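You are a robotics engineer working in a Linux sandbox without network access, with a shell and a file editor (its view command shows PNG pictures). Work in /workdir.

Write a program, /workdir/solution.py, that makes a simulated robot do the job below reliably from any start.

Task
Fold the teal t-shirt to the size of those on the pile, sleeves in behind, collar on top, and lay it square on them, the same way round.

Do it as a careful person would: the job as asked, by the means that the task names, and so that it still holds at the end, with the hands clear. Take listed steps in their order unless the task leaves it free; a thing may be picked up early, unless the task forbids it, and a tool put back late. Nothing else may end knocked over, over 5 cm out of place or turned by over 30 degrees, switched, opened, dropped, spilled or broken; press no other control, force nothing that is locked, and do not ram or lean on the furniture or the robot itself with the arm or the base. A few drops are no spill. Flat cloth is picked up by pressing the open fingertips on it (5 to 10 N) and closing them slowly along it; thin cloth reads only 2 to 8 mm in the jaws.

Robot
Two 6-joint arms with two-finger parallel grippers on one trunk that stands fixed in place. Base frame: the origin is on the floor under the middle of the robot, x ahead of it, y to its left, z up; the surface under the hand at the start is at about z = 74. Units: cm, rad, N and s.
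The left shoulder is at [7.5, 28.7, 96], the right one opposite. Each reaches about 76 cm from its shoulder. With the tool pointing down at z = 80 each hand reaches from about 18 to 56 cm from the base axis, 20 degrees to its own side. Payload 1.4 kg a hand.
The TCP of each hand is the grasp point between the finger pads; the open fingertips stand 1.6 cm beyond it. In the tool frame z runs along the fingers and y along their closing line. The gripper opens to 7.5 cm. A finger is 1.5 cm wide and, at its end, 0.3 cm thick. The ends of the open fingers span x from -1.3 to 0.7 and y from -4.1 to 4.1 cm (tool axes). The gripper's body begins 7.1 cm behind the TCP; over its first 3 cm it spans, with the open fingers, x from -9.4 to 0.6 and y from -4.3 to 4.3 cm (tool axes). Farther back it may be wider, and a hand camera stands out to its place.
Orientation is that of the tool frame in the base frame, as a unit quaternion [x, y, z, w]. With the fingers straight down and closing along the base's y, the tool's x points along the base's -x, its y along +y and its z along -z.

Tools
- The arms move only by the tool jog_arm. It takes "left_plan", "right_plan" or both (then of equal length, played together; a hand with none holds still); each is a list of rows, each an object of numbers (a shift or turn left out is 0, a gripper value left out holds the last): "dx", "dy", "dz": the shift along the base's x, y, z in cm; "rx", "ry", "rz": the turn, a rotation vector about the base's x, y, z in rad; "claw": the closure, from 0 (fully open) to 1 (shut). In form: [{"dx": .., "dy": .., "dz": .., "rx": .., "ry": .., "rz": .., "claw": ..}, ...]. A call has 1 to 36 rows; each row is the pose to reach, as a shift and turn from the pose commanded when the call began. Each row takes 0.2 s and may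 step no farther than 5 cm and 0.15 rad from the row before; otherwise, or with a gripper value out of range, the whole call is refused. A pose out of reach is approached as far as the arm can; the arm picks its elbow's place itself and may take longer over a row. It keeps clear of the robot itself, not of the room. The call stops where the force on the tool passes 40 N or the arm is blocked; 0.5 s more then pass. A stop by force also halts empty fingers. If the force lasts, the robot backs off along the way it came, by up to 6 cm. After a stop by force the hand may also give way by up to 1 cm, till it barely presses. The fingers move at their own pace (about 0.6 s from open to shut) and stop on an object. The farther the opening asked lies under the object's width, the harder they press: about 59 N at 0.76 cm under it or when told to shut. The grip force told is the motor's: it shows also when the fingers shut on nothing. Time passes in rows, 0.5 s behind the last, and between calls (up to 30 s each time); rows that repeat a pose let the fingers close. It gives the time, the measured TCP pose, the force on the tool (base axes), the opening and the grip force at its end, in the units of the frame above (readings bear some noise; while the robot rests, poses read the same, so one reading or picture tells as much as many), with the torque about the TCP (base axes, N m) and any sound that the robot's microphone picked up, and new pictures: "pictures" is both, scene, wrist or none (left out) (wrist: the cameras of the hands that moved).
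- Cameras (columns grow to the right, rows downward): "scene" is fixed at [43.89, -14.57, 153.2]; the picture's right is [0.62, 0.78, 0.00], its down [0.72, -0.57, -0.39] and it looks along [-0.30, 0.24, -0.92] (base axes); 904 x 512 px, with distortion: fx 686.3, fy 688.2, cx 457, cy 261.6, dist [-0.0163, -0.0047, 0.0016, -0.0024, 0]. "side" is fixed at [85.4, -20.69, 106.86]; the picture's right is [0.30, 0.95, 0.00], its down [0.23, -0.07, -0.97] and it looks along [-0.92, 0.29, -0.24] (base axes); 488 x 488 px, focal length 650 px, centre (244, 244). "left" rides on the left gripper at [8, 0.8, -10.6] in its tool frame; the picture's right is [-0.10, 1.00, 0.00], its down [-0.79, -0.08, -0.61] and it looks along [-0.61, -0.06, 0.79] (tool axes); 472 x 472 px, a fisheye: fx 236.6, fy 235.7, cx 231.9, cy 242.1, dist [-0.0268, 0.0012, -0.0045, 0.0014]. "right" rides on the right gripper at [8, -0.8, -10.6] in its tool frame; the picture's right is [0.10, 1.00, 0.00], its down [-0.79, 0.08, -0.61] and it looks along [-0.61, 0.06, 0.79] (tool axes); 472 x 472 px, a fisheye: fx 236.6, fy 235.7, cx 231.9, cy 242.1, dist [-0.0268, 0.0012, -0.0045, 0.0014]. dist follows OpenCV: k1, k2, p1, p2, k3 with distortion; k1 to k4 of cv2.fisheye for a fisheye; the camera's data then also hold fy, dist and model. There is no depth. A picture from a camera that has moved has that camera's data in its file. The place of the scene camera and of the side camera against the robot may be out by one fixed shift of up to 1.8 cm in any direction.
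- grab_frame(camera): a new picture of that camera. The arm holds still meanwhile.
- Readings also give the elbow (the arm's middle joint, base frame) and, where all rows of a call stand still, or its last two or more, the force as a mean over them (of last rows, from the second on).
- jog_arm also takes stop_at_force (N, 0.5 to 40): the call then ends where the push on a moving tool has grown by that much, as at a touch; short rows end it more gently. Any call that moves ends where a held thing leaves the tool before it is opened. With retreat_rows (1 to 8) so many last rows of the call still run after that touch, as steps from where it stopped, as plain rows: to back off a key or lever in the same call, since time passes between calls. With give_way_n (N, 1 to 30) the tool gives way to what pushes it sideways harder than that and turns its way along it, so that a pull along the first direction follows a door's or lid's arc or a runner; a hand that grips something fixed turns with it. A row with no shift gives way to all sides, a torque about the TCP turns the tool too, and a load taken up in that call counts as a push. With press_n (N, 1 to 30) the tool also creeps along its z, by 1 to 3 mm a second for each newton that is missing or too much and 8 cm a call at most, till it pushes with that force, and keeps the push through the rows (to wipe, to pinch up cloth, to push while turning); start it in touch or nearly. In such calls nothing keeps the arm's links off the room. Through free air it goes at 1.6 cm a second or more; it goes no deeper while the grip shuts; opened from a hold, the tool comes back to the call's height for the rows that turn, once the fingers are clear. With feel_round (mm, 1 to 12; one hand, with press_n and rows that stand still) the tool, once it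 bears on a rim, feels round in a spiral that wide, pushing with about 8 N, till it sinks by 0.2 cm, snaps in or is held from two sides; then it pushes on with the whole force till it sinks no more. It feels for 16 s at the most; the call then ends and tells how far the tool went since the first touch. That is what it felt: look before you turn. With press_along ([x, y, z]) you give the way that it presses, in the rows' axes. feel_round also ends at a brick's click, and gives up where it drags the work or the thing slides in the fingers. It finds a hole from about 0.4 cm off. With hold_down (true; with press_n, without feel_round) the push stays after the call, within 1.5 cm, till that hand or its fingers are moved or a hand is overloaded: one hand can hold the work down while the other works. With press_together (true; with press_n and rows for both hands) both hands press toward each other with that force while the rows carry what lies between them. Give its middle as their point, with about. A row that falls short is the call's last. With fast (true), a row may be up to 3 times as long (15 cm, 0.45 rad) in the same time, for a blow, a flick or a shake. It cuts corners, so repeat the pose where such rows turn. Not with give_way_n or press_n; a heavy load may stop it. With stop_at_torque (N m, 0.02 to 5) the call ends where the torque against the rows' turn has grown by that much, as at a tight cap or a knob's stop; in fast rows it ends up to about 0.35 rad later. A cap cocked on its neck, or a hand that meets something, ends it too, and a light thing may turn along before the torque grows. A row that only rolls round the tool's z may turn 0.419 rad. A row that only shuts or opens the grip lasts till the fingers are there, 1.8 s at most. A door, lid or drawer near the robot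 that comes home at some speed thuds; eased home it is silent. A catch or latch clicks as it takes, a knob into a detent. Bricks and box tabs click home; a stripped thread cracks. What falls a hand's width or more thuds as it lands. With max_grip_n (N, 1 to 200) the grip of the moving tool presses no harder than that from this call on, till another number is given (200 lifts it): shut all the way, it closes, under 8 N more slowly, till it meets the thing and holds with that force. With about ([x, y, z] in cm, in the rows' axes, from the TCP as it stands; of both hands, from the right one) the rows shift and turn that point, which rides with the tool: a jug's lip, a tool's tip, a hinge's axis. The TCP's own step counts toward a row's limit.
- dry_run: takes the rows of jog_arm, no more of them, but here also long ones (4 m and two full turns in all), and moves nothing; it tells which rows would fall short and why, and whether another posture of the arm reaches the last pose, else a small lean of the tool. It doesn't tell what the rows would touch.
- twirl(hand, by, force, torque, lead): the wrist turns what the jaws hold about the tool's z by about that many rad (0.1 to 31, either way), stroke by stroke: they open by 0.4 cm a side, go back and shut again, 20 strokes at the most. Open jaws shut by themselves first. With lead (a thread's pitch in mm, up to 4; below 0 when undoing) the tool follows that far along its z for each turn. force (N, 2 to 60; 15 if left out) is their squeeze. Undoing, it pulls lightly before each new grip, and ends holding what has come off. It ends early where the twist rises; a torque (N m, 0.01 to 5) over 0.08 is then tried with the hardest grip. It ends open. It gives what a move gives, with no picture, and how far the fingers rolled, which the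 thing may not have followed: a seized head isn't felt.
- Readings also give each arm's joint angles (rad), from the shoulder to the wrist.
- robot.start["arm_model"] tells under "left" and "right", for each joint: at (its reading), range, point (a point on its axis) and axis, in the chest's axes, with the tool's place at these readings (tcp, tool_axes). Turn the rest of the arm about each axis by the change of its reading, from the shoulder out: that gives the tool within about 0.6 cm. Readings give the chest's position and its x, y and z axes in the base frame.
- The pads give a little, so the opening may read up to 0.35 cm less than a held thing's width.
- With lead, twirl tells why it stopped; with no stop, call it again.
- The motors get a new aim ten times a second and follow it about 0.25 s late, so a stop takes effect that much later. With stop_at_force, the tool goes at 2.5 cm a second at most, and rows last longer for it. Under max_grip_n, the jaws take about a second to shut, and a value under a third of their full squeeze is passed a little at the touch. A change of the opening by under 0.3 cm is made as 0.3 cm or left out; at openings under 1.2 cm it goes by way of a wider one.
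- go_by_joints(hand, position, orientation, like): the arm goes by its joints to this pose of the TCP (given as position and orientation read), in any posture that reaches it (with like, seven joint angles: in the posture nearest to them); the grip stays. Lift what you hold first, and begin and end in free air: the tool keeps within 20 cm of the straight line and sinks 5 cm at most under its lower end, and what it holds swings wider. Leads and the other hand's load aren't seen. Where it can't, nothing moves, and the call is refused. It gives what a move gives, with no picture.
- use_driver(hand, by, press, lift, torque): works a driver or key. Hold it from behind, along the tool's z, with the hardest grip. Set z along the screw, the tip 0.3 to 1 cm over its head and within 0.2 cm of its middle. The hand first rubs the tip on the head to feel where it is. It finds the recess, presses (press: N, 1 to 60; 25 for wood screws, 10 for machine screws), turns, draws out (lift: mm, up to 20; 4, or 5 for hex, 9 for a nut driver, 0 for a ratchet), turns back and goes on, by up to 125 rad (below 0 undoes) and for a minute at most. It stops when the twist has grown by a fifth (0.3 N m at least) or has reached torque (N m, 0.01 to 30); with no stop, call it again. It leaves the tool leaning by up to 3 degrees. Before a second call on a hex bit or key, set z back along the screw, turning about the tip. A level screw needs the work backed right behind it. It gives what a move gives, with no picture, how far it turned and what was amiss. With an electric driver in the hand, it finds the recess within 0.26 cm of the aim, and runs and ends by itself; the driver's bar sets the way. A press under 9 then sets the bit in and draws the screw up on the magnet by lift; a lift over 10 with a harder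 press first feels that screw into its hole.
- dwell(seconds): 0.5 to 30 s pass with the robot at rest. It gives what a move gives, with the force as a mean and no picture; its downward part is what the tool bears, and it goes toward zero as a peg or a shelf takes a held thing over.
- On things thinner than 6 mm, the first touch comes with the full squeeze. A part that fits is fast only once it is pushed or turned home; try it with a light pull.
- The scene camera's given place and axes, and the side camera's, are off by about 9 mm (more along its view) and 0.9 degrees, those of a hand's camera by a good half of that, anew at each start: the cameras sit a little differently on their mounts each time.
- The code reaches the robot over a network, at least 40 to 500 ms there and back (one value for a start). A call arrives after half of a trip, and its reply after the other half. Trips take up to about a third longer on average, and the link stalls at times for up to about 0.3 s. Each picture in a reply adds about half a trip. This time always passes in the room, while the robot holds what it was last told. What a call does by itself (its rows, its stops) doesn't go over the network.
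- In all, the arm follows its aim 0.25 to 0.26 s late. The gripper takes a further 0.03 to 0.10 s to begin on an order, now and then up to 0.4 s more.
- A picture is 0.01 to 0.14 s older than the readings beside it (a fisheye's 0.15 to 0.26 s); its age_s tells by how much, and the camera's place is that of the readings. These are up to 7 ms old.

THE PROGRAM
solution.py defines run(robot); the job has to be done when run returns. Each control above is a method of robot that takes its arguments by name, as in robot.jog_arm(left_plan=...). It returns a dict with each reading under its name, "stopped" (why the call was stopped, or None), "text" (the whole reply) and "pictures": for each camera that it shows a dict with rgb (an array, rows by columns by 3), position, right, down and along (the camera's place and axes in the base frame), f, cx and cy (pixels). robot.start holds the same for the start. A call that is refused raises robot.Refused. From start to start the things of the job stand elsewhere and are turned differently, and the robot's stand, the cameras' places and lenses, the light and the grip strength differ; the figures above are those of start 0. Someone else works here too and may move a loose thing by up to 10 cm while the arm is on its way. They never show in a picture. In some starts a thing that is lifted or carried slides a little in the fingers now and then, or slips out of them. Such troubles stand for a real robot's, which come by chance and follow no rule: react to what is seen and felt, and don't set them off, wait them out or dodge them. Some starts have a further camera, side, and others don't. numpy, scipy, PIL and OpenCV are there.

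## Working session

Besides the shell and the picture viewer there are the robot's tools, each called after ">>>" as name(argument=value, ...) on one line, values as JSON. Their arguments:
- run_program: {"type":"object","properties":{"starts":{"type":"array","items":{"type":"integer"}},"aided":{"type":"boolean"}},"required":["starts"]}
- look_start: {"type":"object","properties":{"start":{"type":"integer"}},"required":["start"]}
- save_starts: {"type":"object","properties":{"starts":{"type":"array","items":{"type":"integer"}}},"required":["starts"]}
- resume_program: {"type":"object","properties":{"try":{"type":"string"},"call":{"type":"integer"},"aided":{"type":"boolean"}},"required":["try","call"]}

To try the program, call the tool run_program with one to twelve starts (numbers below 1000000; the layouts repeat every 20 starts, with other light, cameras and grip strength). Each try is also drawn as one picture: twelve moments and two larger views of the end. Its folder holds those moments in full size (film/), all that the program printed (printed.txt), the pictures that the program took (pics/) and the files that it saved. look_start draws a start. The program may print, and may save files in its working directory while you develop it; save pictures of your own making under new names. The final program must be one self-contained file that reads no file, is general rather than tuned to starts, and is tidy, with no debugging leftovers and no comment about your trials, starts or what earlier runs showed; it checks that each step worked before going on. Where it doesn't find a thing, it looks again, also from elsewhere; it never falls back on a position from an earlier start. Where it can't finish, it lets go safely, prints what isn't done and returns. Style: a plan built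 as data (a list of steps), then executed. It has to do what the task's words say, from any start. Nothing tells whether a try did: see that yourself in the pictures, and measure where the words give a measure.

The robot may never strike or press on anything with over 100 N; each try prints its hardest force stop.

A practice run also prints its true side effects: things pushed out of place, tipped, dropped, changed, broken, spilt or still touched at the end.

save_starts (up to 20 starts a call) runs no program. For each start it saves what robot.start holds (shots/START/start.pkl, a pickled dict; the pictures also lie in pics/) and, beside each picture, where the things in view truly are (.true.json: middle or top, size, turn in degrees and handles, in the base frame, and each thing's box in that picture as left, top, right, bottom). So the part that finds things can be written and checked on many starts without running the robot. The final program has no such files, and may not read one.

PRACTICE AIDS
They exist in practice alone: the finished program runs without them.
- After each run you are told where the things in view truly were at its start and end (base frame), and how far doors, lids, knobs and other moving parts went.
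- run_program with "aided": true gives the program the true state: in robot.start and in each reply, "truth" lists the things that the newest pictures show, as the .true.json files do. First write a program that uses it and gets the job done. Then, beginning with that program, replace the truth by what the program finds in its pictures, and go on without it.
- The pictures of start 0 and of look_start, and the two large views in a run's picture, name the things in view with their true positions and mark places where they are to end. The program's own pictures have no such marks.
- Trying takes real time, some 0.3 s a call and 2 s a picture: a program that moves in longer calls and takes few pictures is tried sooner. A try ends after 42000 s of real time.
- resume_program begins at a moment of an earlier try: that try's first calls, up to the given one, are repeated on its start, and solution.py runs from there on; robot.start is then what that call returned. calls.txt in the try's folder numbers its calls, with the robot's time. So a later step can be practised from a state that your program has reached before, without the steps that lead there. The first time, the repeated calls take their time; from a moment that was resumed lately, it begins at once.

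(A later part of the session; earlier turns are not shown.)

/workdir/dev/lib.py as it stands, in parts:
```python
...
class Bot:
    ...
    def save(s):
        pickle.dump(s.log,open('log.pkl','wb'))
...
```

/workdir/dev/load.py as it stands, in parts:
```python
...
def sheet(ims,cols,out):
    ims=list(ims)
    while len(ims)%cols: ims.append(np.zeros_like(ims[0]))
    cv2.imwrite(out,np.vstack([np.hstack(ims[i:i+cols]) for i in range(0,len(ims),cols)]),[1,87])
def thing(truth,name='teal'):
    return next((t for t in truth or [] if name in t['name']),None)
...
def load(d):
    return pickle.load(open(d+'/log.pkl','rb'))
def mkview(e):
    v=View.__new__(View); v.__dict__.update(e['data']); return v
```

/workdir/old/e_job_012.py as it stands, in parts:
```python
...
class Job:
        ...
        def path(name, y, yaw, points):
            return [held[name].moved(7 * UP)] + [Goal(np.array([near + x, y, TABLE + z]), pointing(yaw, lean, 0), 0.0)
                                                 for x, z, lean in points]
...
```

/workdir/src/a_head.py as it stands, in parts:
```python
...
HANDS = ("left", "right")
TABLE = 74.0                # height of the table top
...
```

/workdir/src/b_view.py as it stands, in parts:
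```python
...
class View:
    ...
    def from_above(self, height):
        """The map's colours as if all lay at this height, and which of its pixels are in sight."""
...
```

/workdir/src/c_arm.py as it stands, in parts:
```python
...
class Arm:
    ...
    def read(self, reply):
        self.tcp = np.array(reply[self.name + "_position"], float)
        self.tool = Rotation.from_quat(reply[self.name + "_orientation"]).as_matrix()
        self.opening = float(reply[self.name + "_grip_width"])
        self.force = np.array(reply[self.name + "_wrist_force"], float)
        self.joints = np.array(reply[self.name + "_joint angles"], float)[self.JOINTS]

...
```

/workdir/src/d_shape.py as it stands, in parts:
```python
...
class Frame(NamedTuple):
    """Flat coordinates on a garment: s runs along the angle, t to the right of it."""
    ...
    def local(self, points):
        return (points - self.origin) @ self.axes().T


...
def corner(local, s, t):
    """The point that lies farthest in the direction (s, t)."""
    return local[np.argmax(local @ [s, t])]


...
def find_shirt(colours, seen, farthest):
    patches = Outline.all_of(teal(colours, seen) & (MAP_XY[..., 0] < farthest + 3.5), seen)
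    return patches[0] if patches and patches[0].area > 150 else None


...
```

```bash
cd /workdir && for r in 028 029 030 031 032 033; do d=$(ls -d runs/${r}_* | head -1); echo $r $(grep -m1 variant $d/log.txt); done; du -sh runs; df -h . | tail -1; cat dev/zw.py; grep -n "carry_over" runs/033_start5517/log.txt | cut -c1-260
```

```text
028
029 # variant {'film': [], 'BACK': 2, 'LANDING': [[1, 0.97, 1], [0.68, 0.83, 1], [0.38, 0.62, 0.6], [0.19, 0.43, 0.3], [0.13, 0.16, 0.1]]}
030 # variant {'film': []}
031 # variant {'film': []}
032 # variant {'film': []}
033 # variant {'film': ['fold_in_half']}
5.1G	runs
/dev/vda        252G  6.8G   75G   9% /
exec(open('dev/load.py').read())
# zw.py H cams idx starts...: whole film frames (upper part of the fisheye)
H=int(sys.argv[1]); cams=sys.argv[2].split(','); idx=[int(i) for i in sys.argv[3].split(',')]; ims=[]
for d in sys.argv[4:]:
    L=load(glob.glob('runs/*'+d)[-1]); E=[e for e in L if e['kind']=='jog_arm' and e['reply'].get('pictures') and 'spy' not in e['where']]
    for c in cams:
        for i in idx:
            if i>=len(E) or c not in E[i]['reply']['pictures']: ims.append(np.zeros((int(H*0.8),H,3),np.uint8)); continue
            p=E[i]['reply']['pictures'][c]; im=np.uint8((p['rgb'][...,::-1]/255.)**0.65*255)
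            if c in HANDS: im=im[:350,16:456]
            else:
                m=tealness(cv2.blur(p['rgb'],(5,5)))>1.5; r,q=np.nonzero(m); w=300 if c=='side' else 450; h=int(w*.8)
                x=int(np.clip((np.mean(q) if len(q) else 0)-w/2,0,im.shape[1]-w)); y=int(np.clip((np.mean(r) if len(r) else 0)-h/2,0,im.shape[0]-h)); im=im[y:y+h,x:x+w]
            im=cv2.resize(np.ascontiguousarray(im),(H,int(H*0.8)),interpolation=cv2.INTER_AREA); cv2.putText(im,f"{d} {i} {c}",(3,14),0,0.5,(0,255,255),1); ims.append(im)
n=len(idx)*len(cams)
sheet(ims,n if n*H<=1500 else len(idx),'view/s.jpg')
106:47 dry_run carry_over/first_possible/can_do t=None real=1675 stop=None
109:48 jog_arm carry_over/handle/aim_at/move/jog t=97.4 real=1683 stop=None | l n=13 p=[28.18, 6.59, 82.45] F=[0.7, 1.1, 0.9] w=7.5 g=0.0 | r n=13 p=[41.1, 5.09, 82.61] F=[-2.7, -3.3, 0.9] w=6.99 g=0.0
111:49 grab_frame carry_over/handle/aim_at/view t=None real=1686 stop=None
113:50 grab_frame carry_over/handle/aim_at/view t=None real=1688 stop=None
115:51 jog_arm carry_over/handle/pinch/move/jog t=100.4 real=1770 stop=None | l n=9 p=[27.33, 8.09, 76.31] F=[-2.6, 0.1, 11.0] w=7.49 g=0.0 | r n=9 p=[41.18, 5.42, 76.38] F=[1.0, -1.1, 8.8] w=6.98 g=0.0
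117:52 jog_arm carry_over/handle/pinch/move/jog t=102.4 real=1937 stop=None | l n=2 p=[28.43, 8.3, 76.39] F=[1.5, 1.2, 4.9] w=0.88 g=47.5 | r n=2 p=[39.62, 6.05, 76.62] F=[-5.5, -2.1, 6.8] w=0.8 g=43.6
120:53 jog_arm carry_over/handle/move/jog t=104.8 real=2103 stop=None | l n=9 p=[27.43, -0.65, 96.0] F=[6.0, -2.2, -3.0] w=0.86 g=47.0 | r n=9 p=[38.9, -4.41, 94.52] F=[-6.3, 1.7, 0.2] w=0.78 g=43.4
122:54 jog_arm carry_over/handle/move/jog t=108.6 real=2370 stop=None | l n=15 p=[19.11, -25.08, 100.52] F=[1.5, -4.0, -2.6] w=0.83 g=45.7 | r n=15 p=[21.49, -37.35, 98.07] F=[1.0, 7.7, 0.9] w=0.77 g=42.3
124:55 jog_arm carry_over/handle/move/jog t=110.5 real=2492 stop=None | l n=6 p=[30.74, -23.74, 92.03] F=[0.9, -2.0, -1.8] w=0.83 g=45.4 | r n=6 p=[32.51, -35.75, 89.1] F=[-1.8, 4.2, 2.9] w=0.77 g=42.0
126:56 jog_arm carry_over/handle/move/jog t=112.1 real=2597 stop=None | l n=5 p=[38.31, -23.43, 84.96] F=[-0.9, -0.6, -0.8] w=0.83 g=45.7 | r n=5 p=[39.62, -35.12, 81.55] F=[-2.1, 4.6, 3.5] w=0.77 g=42.5
128:57 jog_arm carry_over/handle/let_go/move/jog t=118.3 real=2880 stop=None | l n=4 p=[39.49, -23.71, 83.89] F=[-2.7, 4.9, -0.8] w=3.54 g=0.1 | r n=4 p=[41.22, -35.15, 82.91] F=[1.7, -1.6, -0.9] w=3.46 g=0.0
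130:58 jog_arm carry_over/handle/let_go/move/jog t=120.4 real=2960 stop=None | l n=7 p=[39.5, -18.57, 93.02] F=[-0.8, 0.0, -1.1] w=3.54 g=0.1 | r n=7 p=[43.12, -41.11, 92.41] F=[1.2, 0.5, -1.8] w=3.46 g=0.0
```

```bash
cd /workdir && sed -n 107,132p runs/033_start5517/log.txt | grep "#" | cut -c1-200; cat dev/p11.py; python dev/p11.py 033 2>&1 | tail -30
```

```text
  # dry {'text': 'every row is in reach'}
  # chosen {'choice': [0, 0, -38, 48, [-160, 28], [-15, 24]]}
  # miss {'left': [-0.05, -0.09, -0.06], 'right': [-0.17, -0.41, 0.31]}
  # slip {'name': 'left', 'slip': [0.61, -1.28, -0.76], 'doubt': 0.05, 'goal': [27.94, 7.1, 74.6]}
  # slip {'name': 'right', 'slip': [0.09, 0.18, 0.3], 'doubt': 0.0, 'goal': [41.77, 6.18, 74.6]}
  # miss {'left': [-0.32, 0.09, -0.14], 'right': [0.05, 0.13, 0.19]}
  # miss {'left': [0.8, 0.38, -0.13], 'right': [-1.6, 0.84, 0.48]}
  # held {'widths': {'left': 0.88, 'right': 0.8}}
  # miss {'left': [2.14, -0.19, 1.06], 'right': [-3.34, 1.07, 0.33]}
  # miss {'left': [-0.06, -2.79, 1.55], 'right': [-0.88, 3.48, 0.19]}
  # miss {'left': [-0.87, -2.55, 1.46], 'right': [-1.95, 3.57, -0.45]}
  # miss {'left': [-0.84, -2.58, 1.53], 'right': [-1.8, 3.2, -0.97]}
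  # miss {'left': [0.07, 0.2, 0.57], 'right': [0.18, -0.02, 0.38]}
  # miss {'left': [0.15, -0.48, 0.64], 'right': [0.98, -0.24, 0.92]}
exec(open('dev/load.py').read())
# misses of the hands during the carry against the true landing errors
def quad(t,ang):
    F=Frame(np.array(t['centre'][:2]),ang); c=F.local(np.array(t['corners'])[:,:2]); return np.array([F.point(*corner(c,a,b)) for a,b in((1,-1),(1,1),(-1,1),(-1,-1))])
R=[]
for run in sys.argv[1:]:
  for d in sorted(glob.glob(f'runs/{run}_*'),key=lambda d:int(d.split('start')[-1])):
    L=load(d); K=[i for i,e in enumerate(L) if e.get('tag')=='carry']; P=[i for i,e in enumerate(L) if e['kind']=='view' and 'check_on_pile' in e['where']]
    H=[i for i,e in enumerate(L) if e.get('tag')=='held' and 'carry' in e['where']]
    if not P or not H: continue
    tr=lambda i,n='teal': next(thing(x['reply'].get('truth'),n) for x in L[:i][::-1] if 'reply' in x and thing(x['reply'].get('truth'),n))
    c=L[K[0]]; a,b,y=tr(K[0]),tr(P[0]),tr(P[0],'yellow t'); ya=y['yaw']+90
    nk=lambda t: np.linalg.norm(np.array(t['own_corners'])[:2,:2]-t['neck'][:2],axis=1)
    if (nk(b)-nk(a)).max()>3.7: continue
    M=[e for e in L[H[-1]:P[0]] if e.get('tag')=='miss' and 'carry' in e['where']]
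    if len(M)<5: continue
    F=Frame(np.array(y['centre'][:2]),ya); box=Frame(np.array(c['box'][0]),c['box'][1]); Pa,Pb=quad(a,90),quad(b,ya)
    pm=[e for e in L[:H[0]] if e.get('tag')=='miss'][-1]
    loc=lambda m,h,F=F: np.r_[F.axes()@m[h][:2],m[h][2]]
    ha,hb=box.local(np.array(a['own_corners'])[:2,:2]),F.local(np.array(b['own_corners'])[:2,:2])
    na,nb=box.local(np.array(a['neck'][:2])),F.local(np.array(b['neck'][:2]))
    R.append([int(run),int(d[-4:]),loc(pm,'left',box)[1],loc(pm,'right',box)[1],loc(M[0],'left',box)[1],loc(M[0],'right',box)[1],*loc(M[3],'left'),*loc(M[3],'right'),*F.local(np.array(c['pile'][0])),*F.local(Pb[:2].mean(0)),*F.local(Pb[2:].mean(0)),(hb-ha)[:,1].mean(),(nb-na)[1],na[1],ya,c['pile'][0][0],c['spots']['left'][1]/2+c['spots']['right'][1]/2])
R=np.array(R); names='run n pinL pinR liftL liftR Ls Lt Lz Rs Rt Rz piles pilet Fs Ft Bs Bt dhem dneck neck0 ya px spots'.split()
print(names)
for r in R[-36:]: print(int(r[0]),int(r[1]),r[2:4],r[4:6],r[6:9],r[9:12],r[12:14],'F',r[14:16],'B',r[16:18],r[18:21],r[21:])
np.set_printoptions(precision=2)
for run in sorted(set(R[:,0])):
    m=R[:,0]==run; R[m,2:]-=R[m,2:].mean(0)
fn=[n for n in names[2:] if n not in ('Fs','Ft','Bs','Bt','dhem','dneck')]; X=R[:,[names.index(n) for n in fn]]
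for tgt in ('Ft','Bt','dhem','dneck','Fs','Bs'):
    y=R[:,names.index(tgt)]; sel=[]
    for _ in range(4):
        best=min((np.linalg.lstsq(X[:,sel+[i]],y,rcond=None)[1][0],i) for i in range(len(fn)) if i not in sel); sel.append(best[1])
        co=np.linalg.lstsq(X[:,sel],y,rcond=None)[0]; print(tgt,'sd %.2f -> %.2f'%(y.std(),np.sqrt(best[0]/len(y))),{fn[i]:round(float(v),3) for i,v in zip(sel,co)})
33 5485 [ 1.1 -1.7] [ 2.4 -2.9] [-1.3  2.6  1.5] [-0.6 -1.9 -0.6] [-0.2 -0.1] F [12.  -3.3] B [-9.6 -0.7] [-0.3 -2.7  2.3] [-2.  35.8  0.1]
33 5517 [ 0.8 -1.6] [ 2.1 -3.4] [-1.4  2.3  1.5] [-1.  -3.5 -1. ] [-0.3 -0. ] F [ 9.8 -1.7] B [-9. -0.] [-0.9 -2.9  1.4] [13.  36.5  0.7]
33 5522 [ 0.6 -1.2] [ 1.8 -3. ] [-1.2  1.9  1.2] [-0.9 -2.6 -0.7] [-0.4  0.3] F [10.5 -0.6] B [-9.7 -0.1] [-0.6 -2.   1.9] [15.  40.2  1.1]
33 5549 [ 1.1 -2. ] [ 2.6 -3.2] [-1.4  2.1  1.5] [-0.5 -3.8 -0.6] [-0.3 -0. ] F [ 9.3 -0.2] B [-9.8  0.7] [-0.4 -1.3  1.9] [22.  44.4  0.5]
33 5572 [ 0.5 -2. ] [ 2.2 -2.5] [-1.3  2.1  1.3] [-0.5 -2.3 -0.5] [-0.4  0.1] F [10.1 -0.3] B [-10.6   0.6] [ 0.4 -1.4  2.5] [11.  38.6  0.2]
33 5599 [ 0.8 -1.6] [ 1.8 -2.9] [-1.4  2.1  1.3] [-0.7 -2.8 -0.6] [-0.3  0.4] F [10.9  0.7] B [-9.7 -0.3] [ 0.2 -1.3  3.1] [21.  41.2  0.3]
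Ft sd 1.16 -> 0.89 {'piles': -11.812}
Ft sd 1.16 -> 0.75 {'piles': -11.888, 'Lz': -2.248}
Ft sd 1.16 -> 0.56 {'piles': -8.567, 'Lz': -3.849, 'ya': 0.084}
Ft sd 1.16 -> 0.29 {'piles': -6.875, 'Lz': -6.49, 'ya': 0.179, 'Lt': 3.886}
Bt sd 0.38 -> 0.27 {'piles': -4.088}
Bt sd 0.38 -> 0.24 {'piles': -4.427, 'Rs': 0.647}
Bt sd 0.38 -> 0.19 {'piles': -3.853, 'Rs': 1.022, 'Rt': -0.264}
Bt sd 0.38 -> 0.16 {'piles': -4.073, 'Rs': 1.058, 'Rt': -0.386, 'liftR': 0.443}
dhem sd 0.55 -> 0.40 {'Rz': 2.173}
dhem sd 0.55 -> 0.30 {'Rz': 2.238, 'neck0': 0.525}
dhem sd 0.55 -> 0.25 {'Rz': 2.454, 'neck0': 0.54, 'liftR': -0.553}
dhem sd 0.55 -> 0.19 {'Rz': 2.062, 'neck0': 0.724, 'liftR': -0.641, 'px': -0.052}
dneck sd 0.90 -> 0.67 {'Rz': 3.412}
dneck sd 0.90 -> 0.52 {'Rz': 3.992, 'liftR': -1.504}
dneck sd 0.90 -> 0.40 {'Rz': 4.863, 'liftR': -1.95, 'pilet': 2.177}
dneck sd 0.90 -> 0.35 {'Rz': 4.264, 'liftR': -1.593, 'pilet': 1.777, 'piles': -3.533}
Fs sd 0.71 -> 0.61 {'piles': 5.84}
Fs sd 0.71 -> 0.53 {'piles': 6.562, 'neck0': 0.58}
Fs sd 0.71 -> 0.43 {'piles': 4.99, 'neck0': 0.801, 'ya': -0.046}
Fs sd 0.71 -> 0.35 {'piles': 4.302, 'neck0': 0.725, 'ya': -0.056, 'pinL': -0.778}
Bs sd 0.40 -> 0.25 {'liftR': -1.109}
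Bs sd 0.40 -> 0.19 {'liftR': -0.977, 'Rz': -0.918}
Bs sd 0.40 -> 0.17 {'liftR': -0.924, 'Rz': -1.498, 'spots': -0.371}
Bs sd 0.40 -> 0.16 {'liftR': -1.031, 'Rz': -1.576, 'spots': -0.402, 'Ls': 0.462}
```

```bash
cd /workdir && for r in 024 025 026 027 028 029 030 031 032 033; do d=$(ls -d runs/${r}_* | head -1); echo "== $r"; grep -n "TAUT" $d/solution.py | cut -c1-220; grep "^VARIANTS" -A3 $d/solution.py | cut -c1-300; done; python dev/ln.py 029 030 031
```

```text
== 024
VARIANTS = [dict(),
            dict(ctaut=0.3, htaut=0.7),
            dict(ctaut=2.0, htaut=0.5),
            dict(grips=G(-55, 55)),
== 025
638:AHEAD, ASIDE, SWAY, TAUT = 0.8, -0.2, -0.6, 1.2
1012:                    tip = at(frame.point(ahead * (1 - hangs), t + side * (TAUT + 0.5 * hangs)), z + ahead * hangs)
VARIANTS = [{}, G55, {}, FLOP, {}, G55, {}, dict(FLOP, **G55), {}, G55, FLOP, {}]

# ---- development harness
import os, pickle, time, traceback, sys
== 026
647:AHEAD, ASIDE, SWAY, TAUT, TWIST, ROLL = 1.1, -0.2, 0, 1.2, -5, 0
1032:                    tip = at(frame.point(ahead * (1 - hangs), t + side * (TAUT + 0.5 * hangs)), z + ahead * hangs)
VARIANTS = [{}, R, LG, R | LG, OLD | LG, R | OLD, {}, R, LG, R | LG, OLD, R | OLD | LG]

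# ---- development harness
import os, pickle, time, traceback, sys
== 027
647:AHEAD, ASIDE, SWAY, TAUT, TWIST, ROLL = 0.8, -0.3, 0, 1.2, -4.5, 4
1033:                    tip = at(frame.point(ahead * (1 - hangs), t + side * (TAUT + 0.5 * hangs)), z + ahead * hangs)
VARIANTS = [{}, P, PULL, P | PULL]

# ---- development harness
import os, pickle, time, traceback, sys
== 028
650:AHEAD, ASIDE, SWAY, TAUT, TWIST, ROLL = 1.4, -0.3, 0, 1.2, -4.5, 4
1038:                    tip = at(frame.point(ahead * (1 - hangs), t + side * (TAUT + 0.5 * hangs)), z + ahead * hangs)
VARIANTS = [{}, P, PULL, P | PULL]

# ---- development harness
import os, pickle, time, traceback, sys
== 029
652:AHEAD, ASIDE, SWAY, TAUT, TWIST, ROLL = 1.4, -0.3, 0, 1.2, -4.5, 4
1040:                    tip = at(frame.point(ahead * (1 - hangs), t + side * (TAUT + 0.5 * hangs)), z + ahead * hangs)
VARIANTS = [PULL, HIGH, PULL | dict(PITCH=60), HIGH | dict(PITCH=60, HALF_OVER=2.3)]

# ---- development harness
import os, pickle, time, traceback, sys
== 030
654:AHEAD, ASIDE, SWAY, TAUT, TWIST, ROLL = 1.0, -0.3, 0, 1.2, -4.5, {'left': 4, 'right': 4}
1051:                    tip = at(frame.point(ahead * (1 - hangs), t + side * (TAUT + 0.5 * hangs)), z + ahead * hangs)
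VARIANTS = [{}, dict(SQUARE='pinch') | R8, R8, dict(SQUARE='pinch')]

# ---- development harness
import os, pickle, time, traceback, sys
== 031
656:AHEAD, ASIDE, TAUT, ROLL = 1.0, -0.3, 1.2, {'left': 0, 'right': 5}
1063:                    tip = at(frame.point(ahead * (1 - hangs), t + side * (TAUT + 0.5 * hangs)), z + ahead * hangs)
VARIANTS = [{}, dict(ROLL={'left': -3, 'right': 5}, ALL_LAYERS=0.62)]

# ---- development harness
import os, pickle, time, traceback, sys
== 032
661:AHEAD, ASIDE, TAUT, ROLL = 0.9, 0.0, 1.2, {'left': 0, 'right': 5}
1072:                    tip = at(frame.point(ahead * (1 - hangs), t + side * (TAUT + 0.5 * hangs)), z + ahead * hangs)
VARIANTS = [{}, dict(EASE=0.6)]

# ---- development harness
import os, pickle, time, traceback, sys
== 033
662:AHEAD, ASIDE, TAUT, ROLL = 0.6, 0.0, 1.2, {'left': 0, 'right': 5}
1075:                    tip = at(frame.point(ahead * (1 - hangs), t + side * (TAUT + 0.5 * hangs)), z + ahead * hangs)
VARIANTS = [{}, dict(BACK=4.5)]

# ---- development harness
import os, pickle, time, traceback, sys
4403 v4 len 23.2 | table L 21.4 R 22.6 neck 22.7, 1.3 hem 16.6 w 19.6/18.9 h 3.8 | pile L 20.2 R 21.6 neck 22.1, 0.7 hem 15.9 w 21.1/18.9 h 3.5
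4432 v5 len 21.9 | table L 20.5 R 21.1 neck 20.6, 2.2 hem 16.2 w 15.0/18.7 h 5.3 | pile L 20.0 R 17.4 neck 20.5,-0.9 hem 16.9 w 20.1/19.0 h 4.6
4445 v6 len 22.6 | table L 21.6 R 21.6 neck 22.0, 1.5 hem 16.6 w 18.7/19.8 h 3.5 | pile L 20.6 R 20.6 neck 21.6, 1.4 hem 16.1 w 19.5/19.9 h 3.6
4480 v8 len 23.2 | table L 21.4 R 22.0 neck 22.6, 0.7 hem 16.5 w 20.4/19.9 h 4.0 | pile L 22.0 R 20.2 neck 22.1,-0.7 hem 10.8 w 21.3/17.4 h 5.2
4509 v9 len 22.7 | table L 21.0 R 21.8 neck 21.8, 0.9 hem 16.7 w 18.3/19.6 h 3.7 | pile L 19.7 R 21.8 neck 21.1, 0.3 hem 16.5 w 19.5/19.8 h 3.7
4526 v10 len 24.3 | table L 22.4 R 23.8 neck 23.7, 1.5 hem 15.6 w 15.7/18.7 h 3.9 | pile L 20.8 R 22.2 neck 21.6, 2.2 hem 14.7 w 16.9/18.5 h 3.9
4553 v11 len 22.9 | table L 21.3 R 21.5 neck 22.3, 0.7 hem 16.3 w 18.7/17.8 h 4.2 | pile L 25.7 R 19.7 neck 23.1, 1.1 hem 10.8 w 18.6/16.2 h 4.6
4562 v0 len 24.4 | table L 22.5 R 22.9 neck 23.8, 0.4 hem 15.7 w 18.4/19.7 h 2.9 | pile L 20.9 R 21.3 neck 21.8, 1.2 hem 14.9 w 19.8/19.7 h 4.4
4598 v1 len 23.6 | table L 22.2 R 23.2 neck 23.5, 1.5 hem 16.1 w 17.3/17.6 h 3.5 | pile L 20.1 R 21.8 neck 21.5, 1.8 hem 15.0 w 18.2/19.5 h 4.1
4611 v2 len 23.8 | table L 21.4 R 23.9 neck 23.4, 1.2 hem 16.5 w 17.7/17.7 h 3.8 | pile L 18.6 R 23.1 neck 21.7, 1.0 hem 15.0 w 18.0/19.6 h 3.3
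4635 v3 len 24.5 | table L 23.1 R 23.6 neck 24.1, 1.8 hem 14.9 w 15.9/18.7 h 3.6 | pile L 18.9 R 22.2 neck 20.7, 1.2 hem 14.0 w 17.7/18.7 h 4.2
4647 v4 len 24.4 | table L 22.6 R 24.6 neck 24.2, 1.8 hem 15.8 w 16.8/18.8 h 3.4 | pile L 20.8 R 22.2 neck 19.7, 1.4 hem 15.0 w 16.7/18.8 h 4.1
4663 v5 len 23.8 | table L 21.8 R 22.1 neck 22.9, 1.1 hem 15.4 w 18.2/18.6 h 4.2 | pile L 20.5 R 21.3 neck 21.8, 0.5 hem 15.1 w 19.7/18.5 h 4.3
4692 v6 len 22.9 | table L 21.4 R 22.7 neck 22.6, 1.2 hem 17.2 w 18.3/18.9 h 3.7 | pile L 22.1 R 18.7 neck 20.6, 0.7 hem 6.8 w 18.3/21.5 h 5.6
4705 v7 len 22.9 | table L 21.7 R 21.0 neck 21.8, 1.6 hem 16.2 w 18.9/19.8 h 3.5 | pile L 20.4 R 19.6 neck 21.0, 1.2 hem 15.1 w 20.5/19.9 h 4.0
4720 v8 len 23.8 | table L 22.4 R 23.3 neck 23.7, 1.7 hem 16.0 w 17.5/18.9 h 3.6 | pile L 20.7 R 22.2 neck 22.2, 1.9 hem 15.0 w 18.9/18.9 h 3.6
4741 v9 len 23.5 | table L 22.3 R 22.5 neck 23.1, 1.5 hem 16.1 w 17.6/18.7 h 3.3 | pile L 21.0 R 25.2 neck 23.5, 1.8 hem 8.3 w 18.6/16.2 h 4.8
4764 v10 len 23.0 | table L 22.1 R 22.2 neck 22.5, 1.4 hem 16.2 w 18.3/19.7 h 3.4 | pile L 22.2 R 17.7 neck 21.0, 1.6 hem 6.8 w 20.0/19.1 h 5.2
4788 v11 len 23.0 | table L 21.8 R 23.1 neck 23.0, 1.0 hem 17.0 w 18.1/18.9 h 3.2 | pile L 20.5 R 22.1 neck 21.7, 1.0 hem 16.0 w 19.0/18.9 h 3.3
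4810 v0 len 23.4 | table L 21.9 R 22.6 neck 22.9, 0.9 hem 16.2 w 18.1/18.7 h 3.6 | pile L 20.2 R 21.0 neck 21.6, 0.3 hem 15.2 w 20.3/18.6 h 4.1
4834 v1 len 22.5 | table L 21.4 R 22.1 neck 22.5, 1.6 hem 17.0 w 18.7/19.0 h 3.6 | pile L 21.2 R 20.9 neck 21.6, 1.8 hem 16.1 w 19.6/18.7 h 3.7
4856 v2 len 23.6 | table L 22.0 R 25.2 neck 23.4, 2.9 hem 16.2 w 15.8/18.7 h 3.6 | pile L 21.0 R 21.7 neck 22.3, 2.2 hem 15.3 w 18.8/18.9 h 4.1
4877 v3 len 23.5 | table L 21.9 R 21.8 neck 22.5, 0.7 hem 15.8 w 17.0/18.5 h 4.0 | pile L 20.4 R 21.1 neck 20.6, 0.7 hem 14.8 w 18.2/19.3 h 3.6
4882 v4 len 22.4 | table L 21.5 R 21.9 neck 22.2, 1.8 hem 16.9 w 16.7/17.9 h 4.2 | pile L 19.8 R 20.8 neck 20.8, 0.5 hem 16.1 w 17.9/17.8 h 3.9
4906 v5 len 23.9 | table L 21.8 R 24.0 neck 23.5, 1.7 hem 15.4 w 16.6/18.3 h 3.8 | pile L 21.6 R 22.6 neck 22.7, 1.2 hem 15.2 w 17.7/18.3 h 4.4
4929 v6 len 22.1 | table L 20.8 R 20.7 neck 21.2, 1.0 hem 17.4 w 17.4/18.6 h 4.1 | pile L 19.3 R 19.0 neck 20.1, 1.3 hem 16.9 w 20.1/18.8 h 4.2
4951 v7 len 23.0 | table L 21.6 R 22.2 neck 22.4, 0.8 hem 17.0 w 17.7/18.8 h 3.6 | pile L 20.4 R 21.0 neck 21.0, 0.7 hem 16.3 w 18.8/18.9 h 4.1
4973 v8 len 21.6 | table L 19.5 R 19.8 neck 21.5, 2.3 hem 16.4 w 17.1/18.7 h 5.9 | pile L 20.2 R 21.7 neck 20.9, 3.3 hem 16.5 w 16.4/18.9 h 4.7
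4995 v9 len 22.4 | table L 20.7 R 22.5 neck 22.1, 2.3 hem 17.1 w 17.0/18.9 h 3.6 | pile L 18.7 R 20.8 neck 20.2, 0.8 hem 15.7 w 17.9/20.0 h 3.6
5018 v10 len 23.0 | table L 21.8 R 22.3 neck 22.7, 0.8 hem 16.4 w 17.5/17.8 h 3.8 | pile L 20.6 R 20.1 neck 21.3, 1.4 hem 15.6 w 19.4/17.7 h 4.2
5039 v11 len 23.1 | table L 21.1 R 21.8 neck 22.1, 0.8 hem 16.6 w 18.2/18.7 h 4.2 | pile L 19.3 R 21.6 neck 21.1, 0.9 hem 16.1 w 18.9/18.7 h 4.0
5043 v0 len 23.2 | table L 21.8 R 21.6 neck 22.8, 0.2 hem 16.3 w 19.3/20.1 h 3.7 | pile L 21.2 R 19.7 neck 21.5, 1.4 hem 15.7 w 18.9/19.6 h 3.3
5067 v1 len 24.1 | table L 21.7 R 23.7 neck 23.4, 1.6 hem 15.9 w 16.2/19.9 h 3.8 | pile L 22.5 R 20.5 neck 21.8, 1.5 hem 7.6 w 16.5/18.6 h 6.4
5092 v2 len 22.0 | table L 21.1 R 21.5 neck 21.3, 1.6 hem 17.5 w 17.0/19.8 h 3.7 | pile L 20.1 R 20.1 neck 20.5, 0.6 hem 16.7 w 19.0/19.8 h 4.0
5101 v3 len 22.6 | table L 21.4 R 21.7 neck 21.9,-0.0 hem 16.9 w 18.0/19.0 h 3.5 | pile L 17.4 R 21.2 neck 20.1,-0.3 hem 15.8 w 20.7/19.2 h 4.5
```

```bash
cd /workdir && cat > dev/mh.py <<'E'
exec(open('dev/load.py').read())
# mh.py starts: scene, left, right pictures after each leg of the halving
ims=[]
for d in sys.argv[1:]:
    L=load(glob.glob('runs/*'+d)[-1]); E=[e for e in L if e['kind']=='jog_arm' and e['reply'].get('pictures') and 'fold_in_half' in e['where']]
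    print(d,[(e['n'],list(e['reply']['pictures'])) for e in E])
    for i in (0,1):
        P=E[i]['reply']['pictures']
        row=[cv2.resize(P['scene']['rgb'][...,::-1],(565,320),interpolation=cv2.INTER_AREA)]+[cv2.resize(P[c]['rgb'][...,::-1],(320,320),interpolation=cv2.INTER_AREA) for c in HANDS]
        ims.append(np.hstack(row))
sheet(ims,1,'view/s.jpg')
E
python dev/mh.py 5387 5517; cat dev/p12.py; python dev/p12.py 033
```

```text
5387 [(43, ['scene', 'right', 'left']), (44, ['scene', 'right', 'left']), (45, ['scene', 'right', 'left']), (46, ['scene', 'right', 'left']), (47, ['scene', 'right', 'left'])]
5517 [(33, ['scene', 'right', 'left']), (34, ['scene', 'right', 'left']), (35, ['scene', 'right', 'left']), (36, ['scene', 'right', 'left']), (37, ['scene', 'right', 'left'])]
exec(open('/workdir/dev/load.py').read())
R=[]
for d in sorted(sum((glob.glob(f'runs/{r}_*') for r in sys.argv[1:]),[])):
    L=load(d); H=[i for i,e in enumerate(L) if e.get('tag')=='half']; K=[i for i,e in enumerate(L) if e.get('tag')=='halved']
    if not H or not K: continue
    tr=lambda i: next(thing(x['reply'].get('truth')) for x in L[:i][::-1] if 'reply' in x and thing(x['reply'].get('truth')))
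    h=L[H[0]]; S=Frame(np.array(h['frame'][0]),h['frame'][1]); t0,t1=tr(H[0]),tr(K[0]); o0,o1=(S.local(np.array(t['own_corners'])[:2,:2]) for t in(t0,t1))
    ch=next(e for e in L[H[0]:] if e.get('tag')=='chosen')['choice']; sl=[e['slip'] for e in L[H[0]:K[0]] if e.get('tag')=='slip']
    M=[e for e in L[H[0]:K[0]] if e.get('tag')=='miss' and e['where'].endswith('handle')]
    R.append([int(d[-4:]),(o1-o0)[:,1].mean(),ch[0],ch[1][0],*S.origin,S.angle,h['drag'],h['spots']['left'][1],h['spots']['right'][1],h['spots']['left'][0]-h['spots']['right'][0],h.get('width',18),sl[0][0],sl[1][0],M[0]['left'][0]+M[0]['right'][0],S.local(np.array(t0['neck'][:2]))[1],S.local(np.array(t1['neck'][:2]))[1],L[K[0]]['length'],(o1-o0)[:,0].mean()+h['drag']])
R=np.array(R); names='n dt out yaw x y ang drag sL sR ds w slL slR miss nk0 nk1 len hs'.split(); print(names)
for r in R[np.argsort(R[:,1])]: print(int(r[0]),r[1:])
for j in (1,-2): print({n:round(float(np.corrcoef(R[:,i],R[:,j])[0,1]),2) for i,n in enumerate(names)})
['n', 'dt', 'out', 'yaw', 'x', 'y', 'ang', 'drag', 'sL', 'sR', 'ds', 'w', 'slL', 'slR', 'miss', 'nk0', 'nk1', 'len', 'hs']
5599 [ -1.9   0.  -70.   25.2 -15.9  88.5  18.5   1.1  17.8   0.3  18.3   0.1  -0.2   0.7  10.4  11.9  22.6   0.9]
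5549 [ -0.4   0.  -70.   28.  -16.5  90.   17.5   0.6  16.2   1.2  18.2  -0.2  -0.    0.5   8.8  10.4  23.1   0.7]
5517 [ -0.2   0.  -70.   25.8 -16.6  90.2  18.    0.5  18.1   1.1  18.3   0.6   0.    0.9   9.4  10.3  22.5   0.7]
5522 [ -0.1   0.  -70.   26.5 -16.8  88.2  18.2   1.5  17.9   0.7  18.8   0.3   0.3   0.3   9.8  10.3  23.3   0.5]
5408 [ -0.1   0.  -70.   25.9 -16.7  89.   17.7   0.6  17.3   1.2  17.7   0.2   0.    0.9  10.   11.   23.9   0.2]
5485 [  0.3   0.  -70.   23.2 -13.7  83.9  20.1   1.7  16.3   0.5  18.7   0.3   0.5   0.7  11.   11.5  24.1   0.5]
5446 [  0.4   0.  -70.   25.5 -17.2  87.5  16.8   1.7  16.6   1.   18.   -0.4   0.1   0.4  11.3  11.9  23.    0. ]
5572 [  0.5   0.  -70.   24.5 -16.2  89.1  18.    2.2  17.4   1.   19.3   0.4   0.    0.9  12.1  13.4  23.2   0.1]
5436 [  0.7   0.  -70.   25.5 -17.   90.   17.2   0.8  17.4   1.   18.5  -0.    0.1   0.8  10.1  10.7  23.1  -0.4]
5461 [  0.9   0.  -70.   24.8 -16.1  88.3  18.3   1.7  17.6   0.2  19.5  -0.2  -0.2   0.9  11.1  13.   24.2  -0.2]
5387 [  1.6   0.  -70.   25.1 -16.6  88.5  18.    0.9  17.3   0.5  18.1  -0.3  -0.1   0.4   9.8  11.6  24.    0.3]
5367 [  1.8   0.  -70.   25.5 -16.3  88.3  18.3   1.   16.4   0.5  17.6  -0.3   0.3   0.4   9.8  10.4  23.5   0.3]
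{'n': -0.78, 'dt': 1.0, 'out': nan, 'yaw': nan, 'x': -0.24, 'y': -0.08, 'ang': -0.11, 'drag': -0.05, 'sL': 0.15, 'sR': -0.28, 'ds': -0.13, 'w': -0.05, 'slL': -0.41, 'slR': 0.22, 'miss': -0.24, 'nk0': 0.1, 'nk1': 0.06, 'len': 0.56, 'hs': -0.59}
{'n': -0.57, 'dt': 0.56, 'out': nan, 'yaw': nan, 'x': -0.41, 'y': 0.38, 'ang': -0.51, 'drag': 0.4, 'sL': 0.25, 'sR': -0.29, 'ds': -0.36, 'w': 0.13, 'slL': -0.23, 'slR': 0.13, 'miss': -0.05, 'nk0': 0.19, 'nk1': 0.27, 'len': 1.0, 'hs': -0.38}
numpy/lib/_function_base_impl.py:3065: RuntimeWarning: invalid value encountered in divide
  c /= stddev[:, None]
numpy/lib/_function_base_impl.py:3066: RuntimeWarning: invalid value encountered in divide
  c /= stddev[None, :]
```

View /workdir/view/s.jpg

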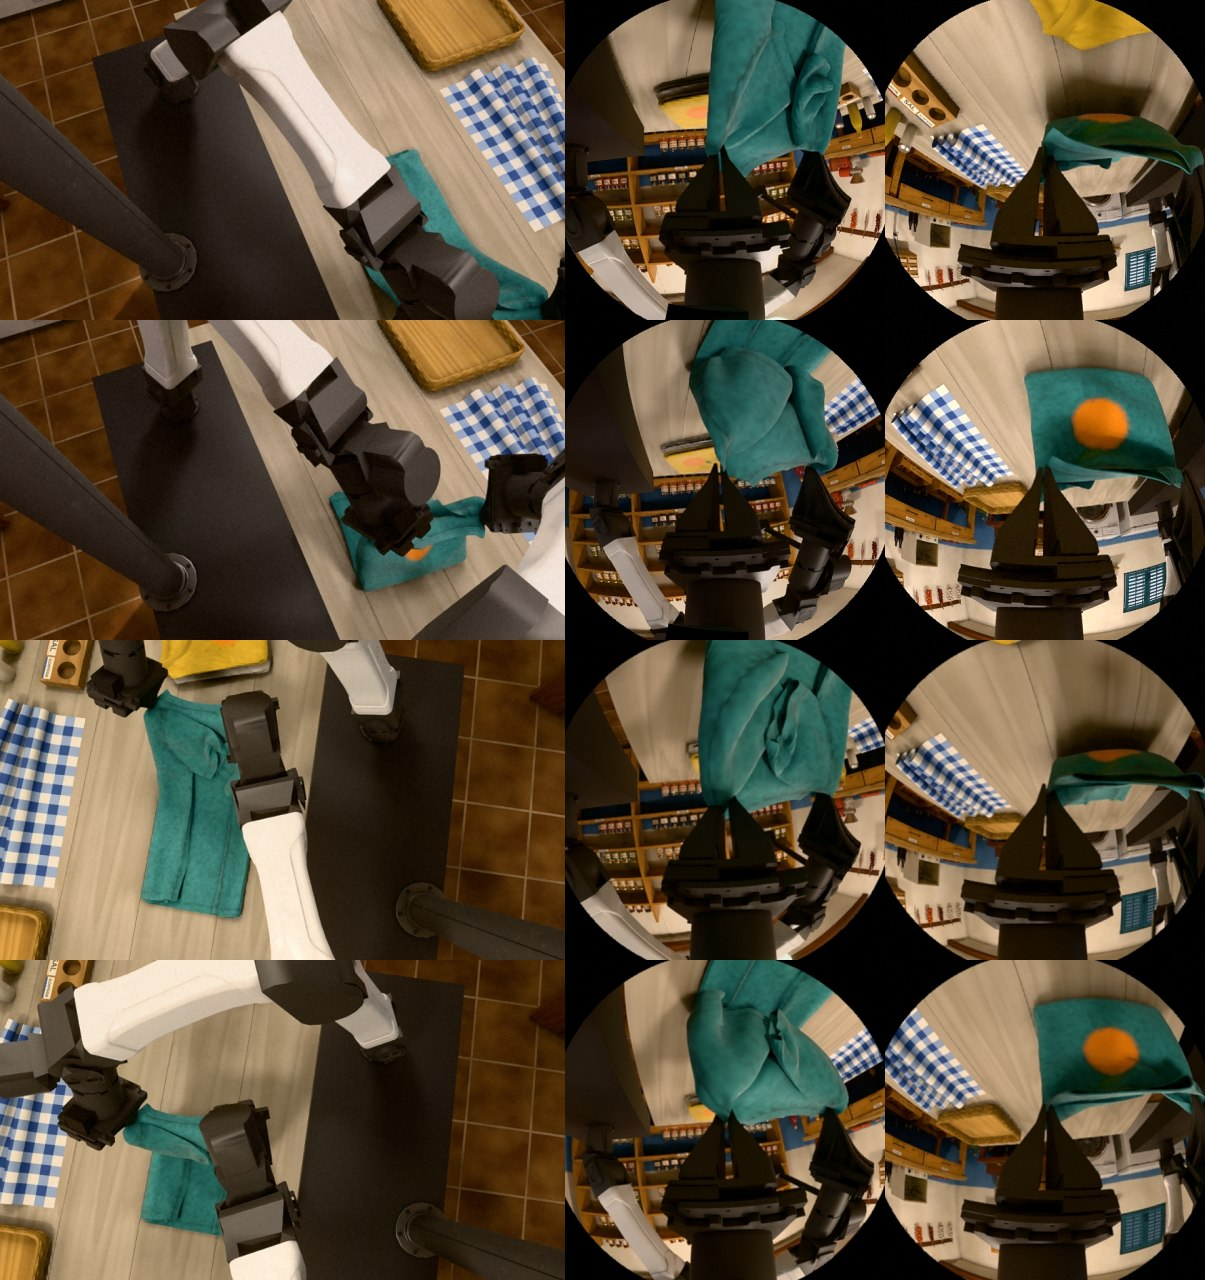

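```bash
cd /workdir && cat > dev/p13.py <<'E'
exec(open('/workdir/dev/load.py').read())
R=[]
for d in sorted(sum((glob.glob(f'runs/{r}_*') for r in sys.argv[1:]),[])):
    if not os.path.exists(d+'/log.pkl'): continue
    L=load(d); H=[i for i,e in enumerate(L) if e.get('tag')=='half']; K=[i for i,e in enumerate(L) if e.get('tag')=='halved']
    if not H or not K: continue
    tr=lambda i: next(thing(x['reply'].get('truth')) for x in L[:i][::-1] if 'reply' in x and thing(x['reply'].get('truth')))
    h=L[H[0]]; S=Frame(np.array(h['frame'][0]),h['frame'][1]); t0,t1=tr(H[0]),tr(K[0]); o0,o1=(S.local(np.array(t['own_corners'])[:2,:2]) for t in(t0,t1))
    q=lambda t:(lambda c:np.array([corner(c,a,b) for a,b in((1,-1),(1,1),(-1,1),(-1,-1))]))(S.local(np.array(t['corners'])[:,:2]))
    c0,c1=q(t0),q(t1)
    v=mkview([e for e in L[:K[0]] if e['kind']=='view'][-1]); col,seen=v.from_above(TABLE+1.5); o=find_shirt(col,seen,99); P=S.local(o.points); s0=np.percentile(P[:,0],4)
    ed=lambda a,b,sd:np.median(P[(P[:,0]>s0+a)&(P[:,0]<s0+b)&(sd*(P[:,1]-9)>5),1])
    R.append([int(d[-4:]),(o1-o0)[:,1].mean(),*(o1-o0)[:,1],c0[0,1],c0[1,1],c1[3,1],c1[2,1],c1[2,0]-c1[3,0],ed(2,5,-1),ed(2,5,1),ed(7,10,-1),ed(7,10,1),ed(12,15,-1),ed(12,15,1),h.get('width',18)])
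R=np.array(R); names='n dt d0 d1 hemL0 hemR0 bL bR bskew e3L e3R e8L e8R e13L e13R w'.split(); print(names)
np.save('/tmp/p13.npy',R)
for r in R[np.argsort(R[:,1])]: print(int(r[0]),r[1:])
print({n:round(float(np.corrcoef(R[:,i],R[:,1])[0,1]),2) for i,n in enumerate(names)})
E
python dev/p13.py 031 032 033
```

```text
['n', 'dt', 'd0', 'd1', 'hemL0', 'hemR0', 'bL', 'bR', 'bskew', 'e3L', 'e3R', 'e8L', 'e8R', 'e13L', 'e13R', 'w']
5599 [-1.9 -0.5 -3.2 -0.2 18.7 -1.1 17.5 -0.  -1.2 19.2 -1.3 18.9 -0.8 18.8 18.3]
5181 [-1.5 -1.  -2.  -0.1 18.7 -1.8 17.2 -1.1 -1.6 18.9 -1.7 19.3 -1.1 19.4 19.1]
5357 [-1.1 -0.5 -1.8 -1.  18.3 -2.6 16.3 -2.2 -2.1 17.7 -2.5 17.8 -1.5 17.9 18.7]
5245 [-1.1 -0.6 -1.6 -0.2 17.3 -1.1 17.6 -0.2 -1.8 18.  -1.8 17.8 -1.3 17.5 17.3]
5163 [-1.  -0.8 -1.3  0.  18.4 -1.8 17.2 -0.7 -1.7 18.5 -1.8 18.5 -1.3 18.4 18.9]
5290 [-0.9 -0.3 -1.5  0.2 18.8 -1.  17.8 -0.2 -1.7 18.9 -2.1 19.2 -1.2 19.2 18.6]
4995 [-0.8 -0.4 -1.2  0.5 19.9 -0.2 18.6 -0.8 -0.2 19.7 -0.2 19.8 -0.1 19.7 19.1]
5092 [-0.7 -0.2 -1.2  0.3 19.2 -0.2 19.6 -0.1 -1.2 20.1 -1.5 19.8 -0.8 19.7 18.9]
5314 [-0.7 -0.1 -1.3 -0.6 18.3 -1.8 16.8 -1.2 -2.3 18.4 -2.7 18.3 -1.9 18.5 18.4]
4973 [-0.6 -0.3 -0.9  0.4 17.7 -4.  14.1 -4.6 -0.5 16.8 -3.8 18.5 -2.8 18.7 17.5]
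4882 [-0.5  0.2 -1.3 -0.7 18.8 -0.4 17.6 -0.4 -0.5 19.5 -0.9 19.1 -0.4 19.1 19.1]
5039 [-0.5 -0.  -0.9  0.  18.5 -1.2 17.5 -0.8 -1.  19.3 -1.  19.  -0.8 18.9 18.7]
5549 [-0.4  0.4 -1.2  0.1 19.5  0.3 19.1  0.6 -0.5 19.2 -1.8 19.  -1.5 19.  18.2]
5200 [-0.3 -0.1 -0.5  0.4 18.2 -0.1 18.6 -1.  -0.8 19.2 -1.  18.8 -0.8 18.5 18.8]
4951 [-0.3  0.5 -1.  -0.2 17.7 -0.9 17.8 -1.4 -0.8 19.2 -1.4 19.3 -1.1 19.4 18.4]
5101 [-0.2  0.2 -0.6 -0.  18.4 -1.3 17.7 -1.  -1.3 18.9 -1.6 19.2 -1.1 19.1 18.5]
5043 [-0.2  0.6 -0.9  0.6 19.7 -0.7 19.4 -0.8 -1.4 20.4 -2.1 20.4 -1.3 20.4 19.3]
5517 [-0.2  0.6 -1.  -0.3 19.  -1.8 18.1 -0.9 -2.3 18.5 -2.9 18.7 -2.1 18.7 18.3]
5018 [-0.2  0.  -0.4 -0.5 17.  -0.3 17.6 -0.6 -0.7 19.3 -0.9 19.1 -0.6 18.9 17.7]
5224 [-0.1  0.3 -0.5 -0.2 19.3 -0.3 18.3 -0.4 -0.3 18.7 -0.6 18.9 -0.5 19.  18.9]
5522 [-0.1  0.1 -0.3 -0.2 17.7 -2.  17.8 -1.7 -1.8 18.2 -2.8 18.5 -2.1 18.6 18.8]
5408 [-0.1  0.  -0.2  0.1 16.8 -1.9 17.  -1.6 -1.8 17.9 -2.2 18.1 -1.5 18.2 17.7]
5485 [ 0.3  0.6  0.  -0.2 19.1  0.5 19.   0.5  0.3 19.2 -0.3 19.  -0.2 19.1 18.7]
4929 [ 0.4  1.  -0.2 -0.  18.5 -0.7 18.  -0.7 -0.8 19.6 -1.2 19.5 -0.8 19.4 18.4]
5446 [ 0.4  0.5  0.3  0.1 18.3  0.6 19.2 -0.6  0.4 19.7 -0.  19.   0.2 18.8 18. ]
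5572 [ 0.5  0.5  0.6  0.3 19.6  1.2 20.8  1.   0.5 20.3 -0.1 19.9  0.1 19.6 19.3]
5147 [ 0.6  0.8  0.4 -0.1 18.3 -1.5 17.5 -1.8 -0.4 19.4 -1.2 19.6 -0.6 20.  18.6]
5436 [ 0.7  0.8  0.5 -0.7 18.   0.4 19.3  0.  -0.2 19.5 -1.  19.2 -0.8 19.  18.5]
5461 [ 0.9  1.1  0.8 -0.2 19.4 -1.  18.6 -2.8 -0.6 19.6 -0.5 19.8  0.1 20.3 19.5]
4906 [ 1.   0.7  1.2  0.  18.1  1.1 19.4 -0.7  0.6 20.5 -0.2 19.9  0.1 20.1 19.1]
5127 [ 1.2  1.7  0.8 -0.6 18.8 -1.9 17.9 -3.2 -1.5 18.5 -1.5 18.8 -0.5 19.  18.7]
5067 [ 1.3  1.8  0.8 -0.5 18.5 -1.6 18.1 -2.7 -0.2 20.  -0.7 20.5  0.  21.  18.5]
5268 [ 1.5  1.9  1.1 -0.3 17.2  0.  17.9 -0.5 -0.3 19.2 -0.9 18.8 -0.4 18.9 17.8]
5387 [ 1.6  2.   1.3 -0.5 18.5 -1.2 18.5 -2.7 -0.9 18.9 -1.8 19.5 -1.1 19.8 18.1]
5336 [ 1.7  1.9  1.5 -0.1 18.9  1.4 20.  -0.2  0.2 19.1 -0.8 19.  -0.5 19.  18.5]
5367 [ 1.8  2.1  1.5 -0.6 17.2  1.7 20.3  1.7  1.4 20.9  0.3 19.8  0.1 19.1 17.6]
{'n': 0.07, 'dt': 1.0, 'd0': 0.95, 'd1': 0.97, 'hemL0': -0.23, 'hemR0': -0.12, 'bL': 0.44, 'bR': 0.49, 'bskew': -0.04, 'e3L': 0.59, 'e3R': 0.4, 'e8L': 0.45, 'e8R': 0.4, 'e13L': 0.48, 'e13R': 0.41, 'w': -0.1}
```

```bash
cd /workdir && cat dev/replan.py | head -40; ls shots | head -30; sed -n 262,281p src/e_job.py
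```

```text
exec(open('dev/load.py').read())
import cm
def note(*a,**k): pass
def job_of(d):
    L=load(d); k=next(i for i,e in enumerate(L) if e.get('tag')=='carry'); n=int(d.split('start')[-1])
    start=pickle.load(open('shots/4/start.pkl','rb')); start['pictures']={}
    class R: pass
    r=R(); r.start=start; j=Job(r)
    i=max(i for i,e in enumerate(L[:k]) if e['kind']=='view' and 'check_halved' in e['where'])
    j.shirt=find_shirt(*mkview(L[i]).from_above(TABLE+1.5),60); c=L[k]; j.pile=Frame(np.array(c['pile'][0]),c['pile'][1]); j.size=np.array([22.9,18.9])
    h=next(e for e in L if e.get('tag')=='half'); F=Frame(np.array(h['frame'][0]),h['frame'][1]); j.hem=Frame(F.point(h['hem'],h['width']/2),F.angle),h['width']
    for name in HANDS: j.hands[name].errors=[e for e in L[:k] if e['kind']=='view' and e['name']==name][-1]['errors']
    return j
def report(j,paths,verbose=True):
    fine=j.hands.in_steps(paths,{n:g[0] for n,g in paths.items()},6.5,0.4); q={h:j.hands[h].ahead for h in HANDS}; out=[]
    for i,(gl,gr) in enumerate(zip(fine['left'],fine['right'])):
        q={h:j.hands[h].solve(g,q[h])[0] for h,g in zip(HANDS,(gl,gr))}
        D,body,(a,b)=cm.clearance(j.hands.arms,q,True); out.append((D,body['left'],body['right']))
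        if verbose: print(i+1,gl.tip,gr.tip,'arms %.1f (%d,%d) body %.1f %.1f'%(D,cm.LINK[a],cm.LINK[b],body['left'],body['right']))
    return np.array(out)
if __name__=='__main__':
  for d in sys.argv[1:]:
    j=job_of(glob.glob(f'runs/*_start{d}')[-1])
    def can(paths): report(j,paths); return True
    j.hands.can_do=can; j.handle=lambda *a:None; j.carry_over()
0
1
10
11
12
13
14
15
16
17
18
19
2
3
4
5
6
7
8
9
        stages += [(part, 0, PUSH_HEIGHT) for part in np.linspace(0, 1, 2 + int(abs(across) / 3))]
        stages += [(1, 2.5, 1.8), (1, 3, 11)]
        path = self.first_possible(lambda lean: {"right": [goal(lean, *stage) for stage in stages]},
                                   PUSH_LEANS, pinching=False)["right"]
        self.home = self.home or start
        note("push", start=start, end=end, s=s, openings=[goal.opening for goal in path])
        self.hands.move({"right": path[:2]}, step=4)
        self.hands.move({"right": path[2:]}, step=1.5)
        self.pile = end

    def slide_pile(self, misfit):
        """Push the pile sideways along arcs, as long as that makes the misfit of its frame much less."""
        for _ in range(3):
            self.look_at_pile()
            origin, angle = self.pile
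            ends = [(abs(far) + 0.2 * abs(turn) + 0.3 * abs(drift),
                     Frame(origin + far * toward(angle + turn / 2 + 90 + drift), angle + turn))
                    for far in range(-28, 29) for drift in range(-10, 11, 5) for turn in range(-60, 61, 4)
                    if abs(far) > 1 and abs(9.5 * np.tan(np.radians(drift)) + 90 * np.radians(turn) / abs(far)) < 9]
            end = min(ends, key=lambda end: end[0] + 8 * misfit(end[1]))[1]
```

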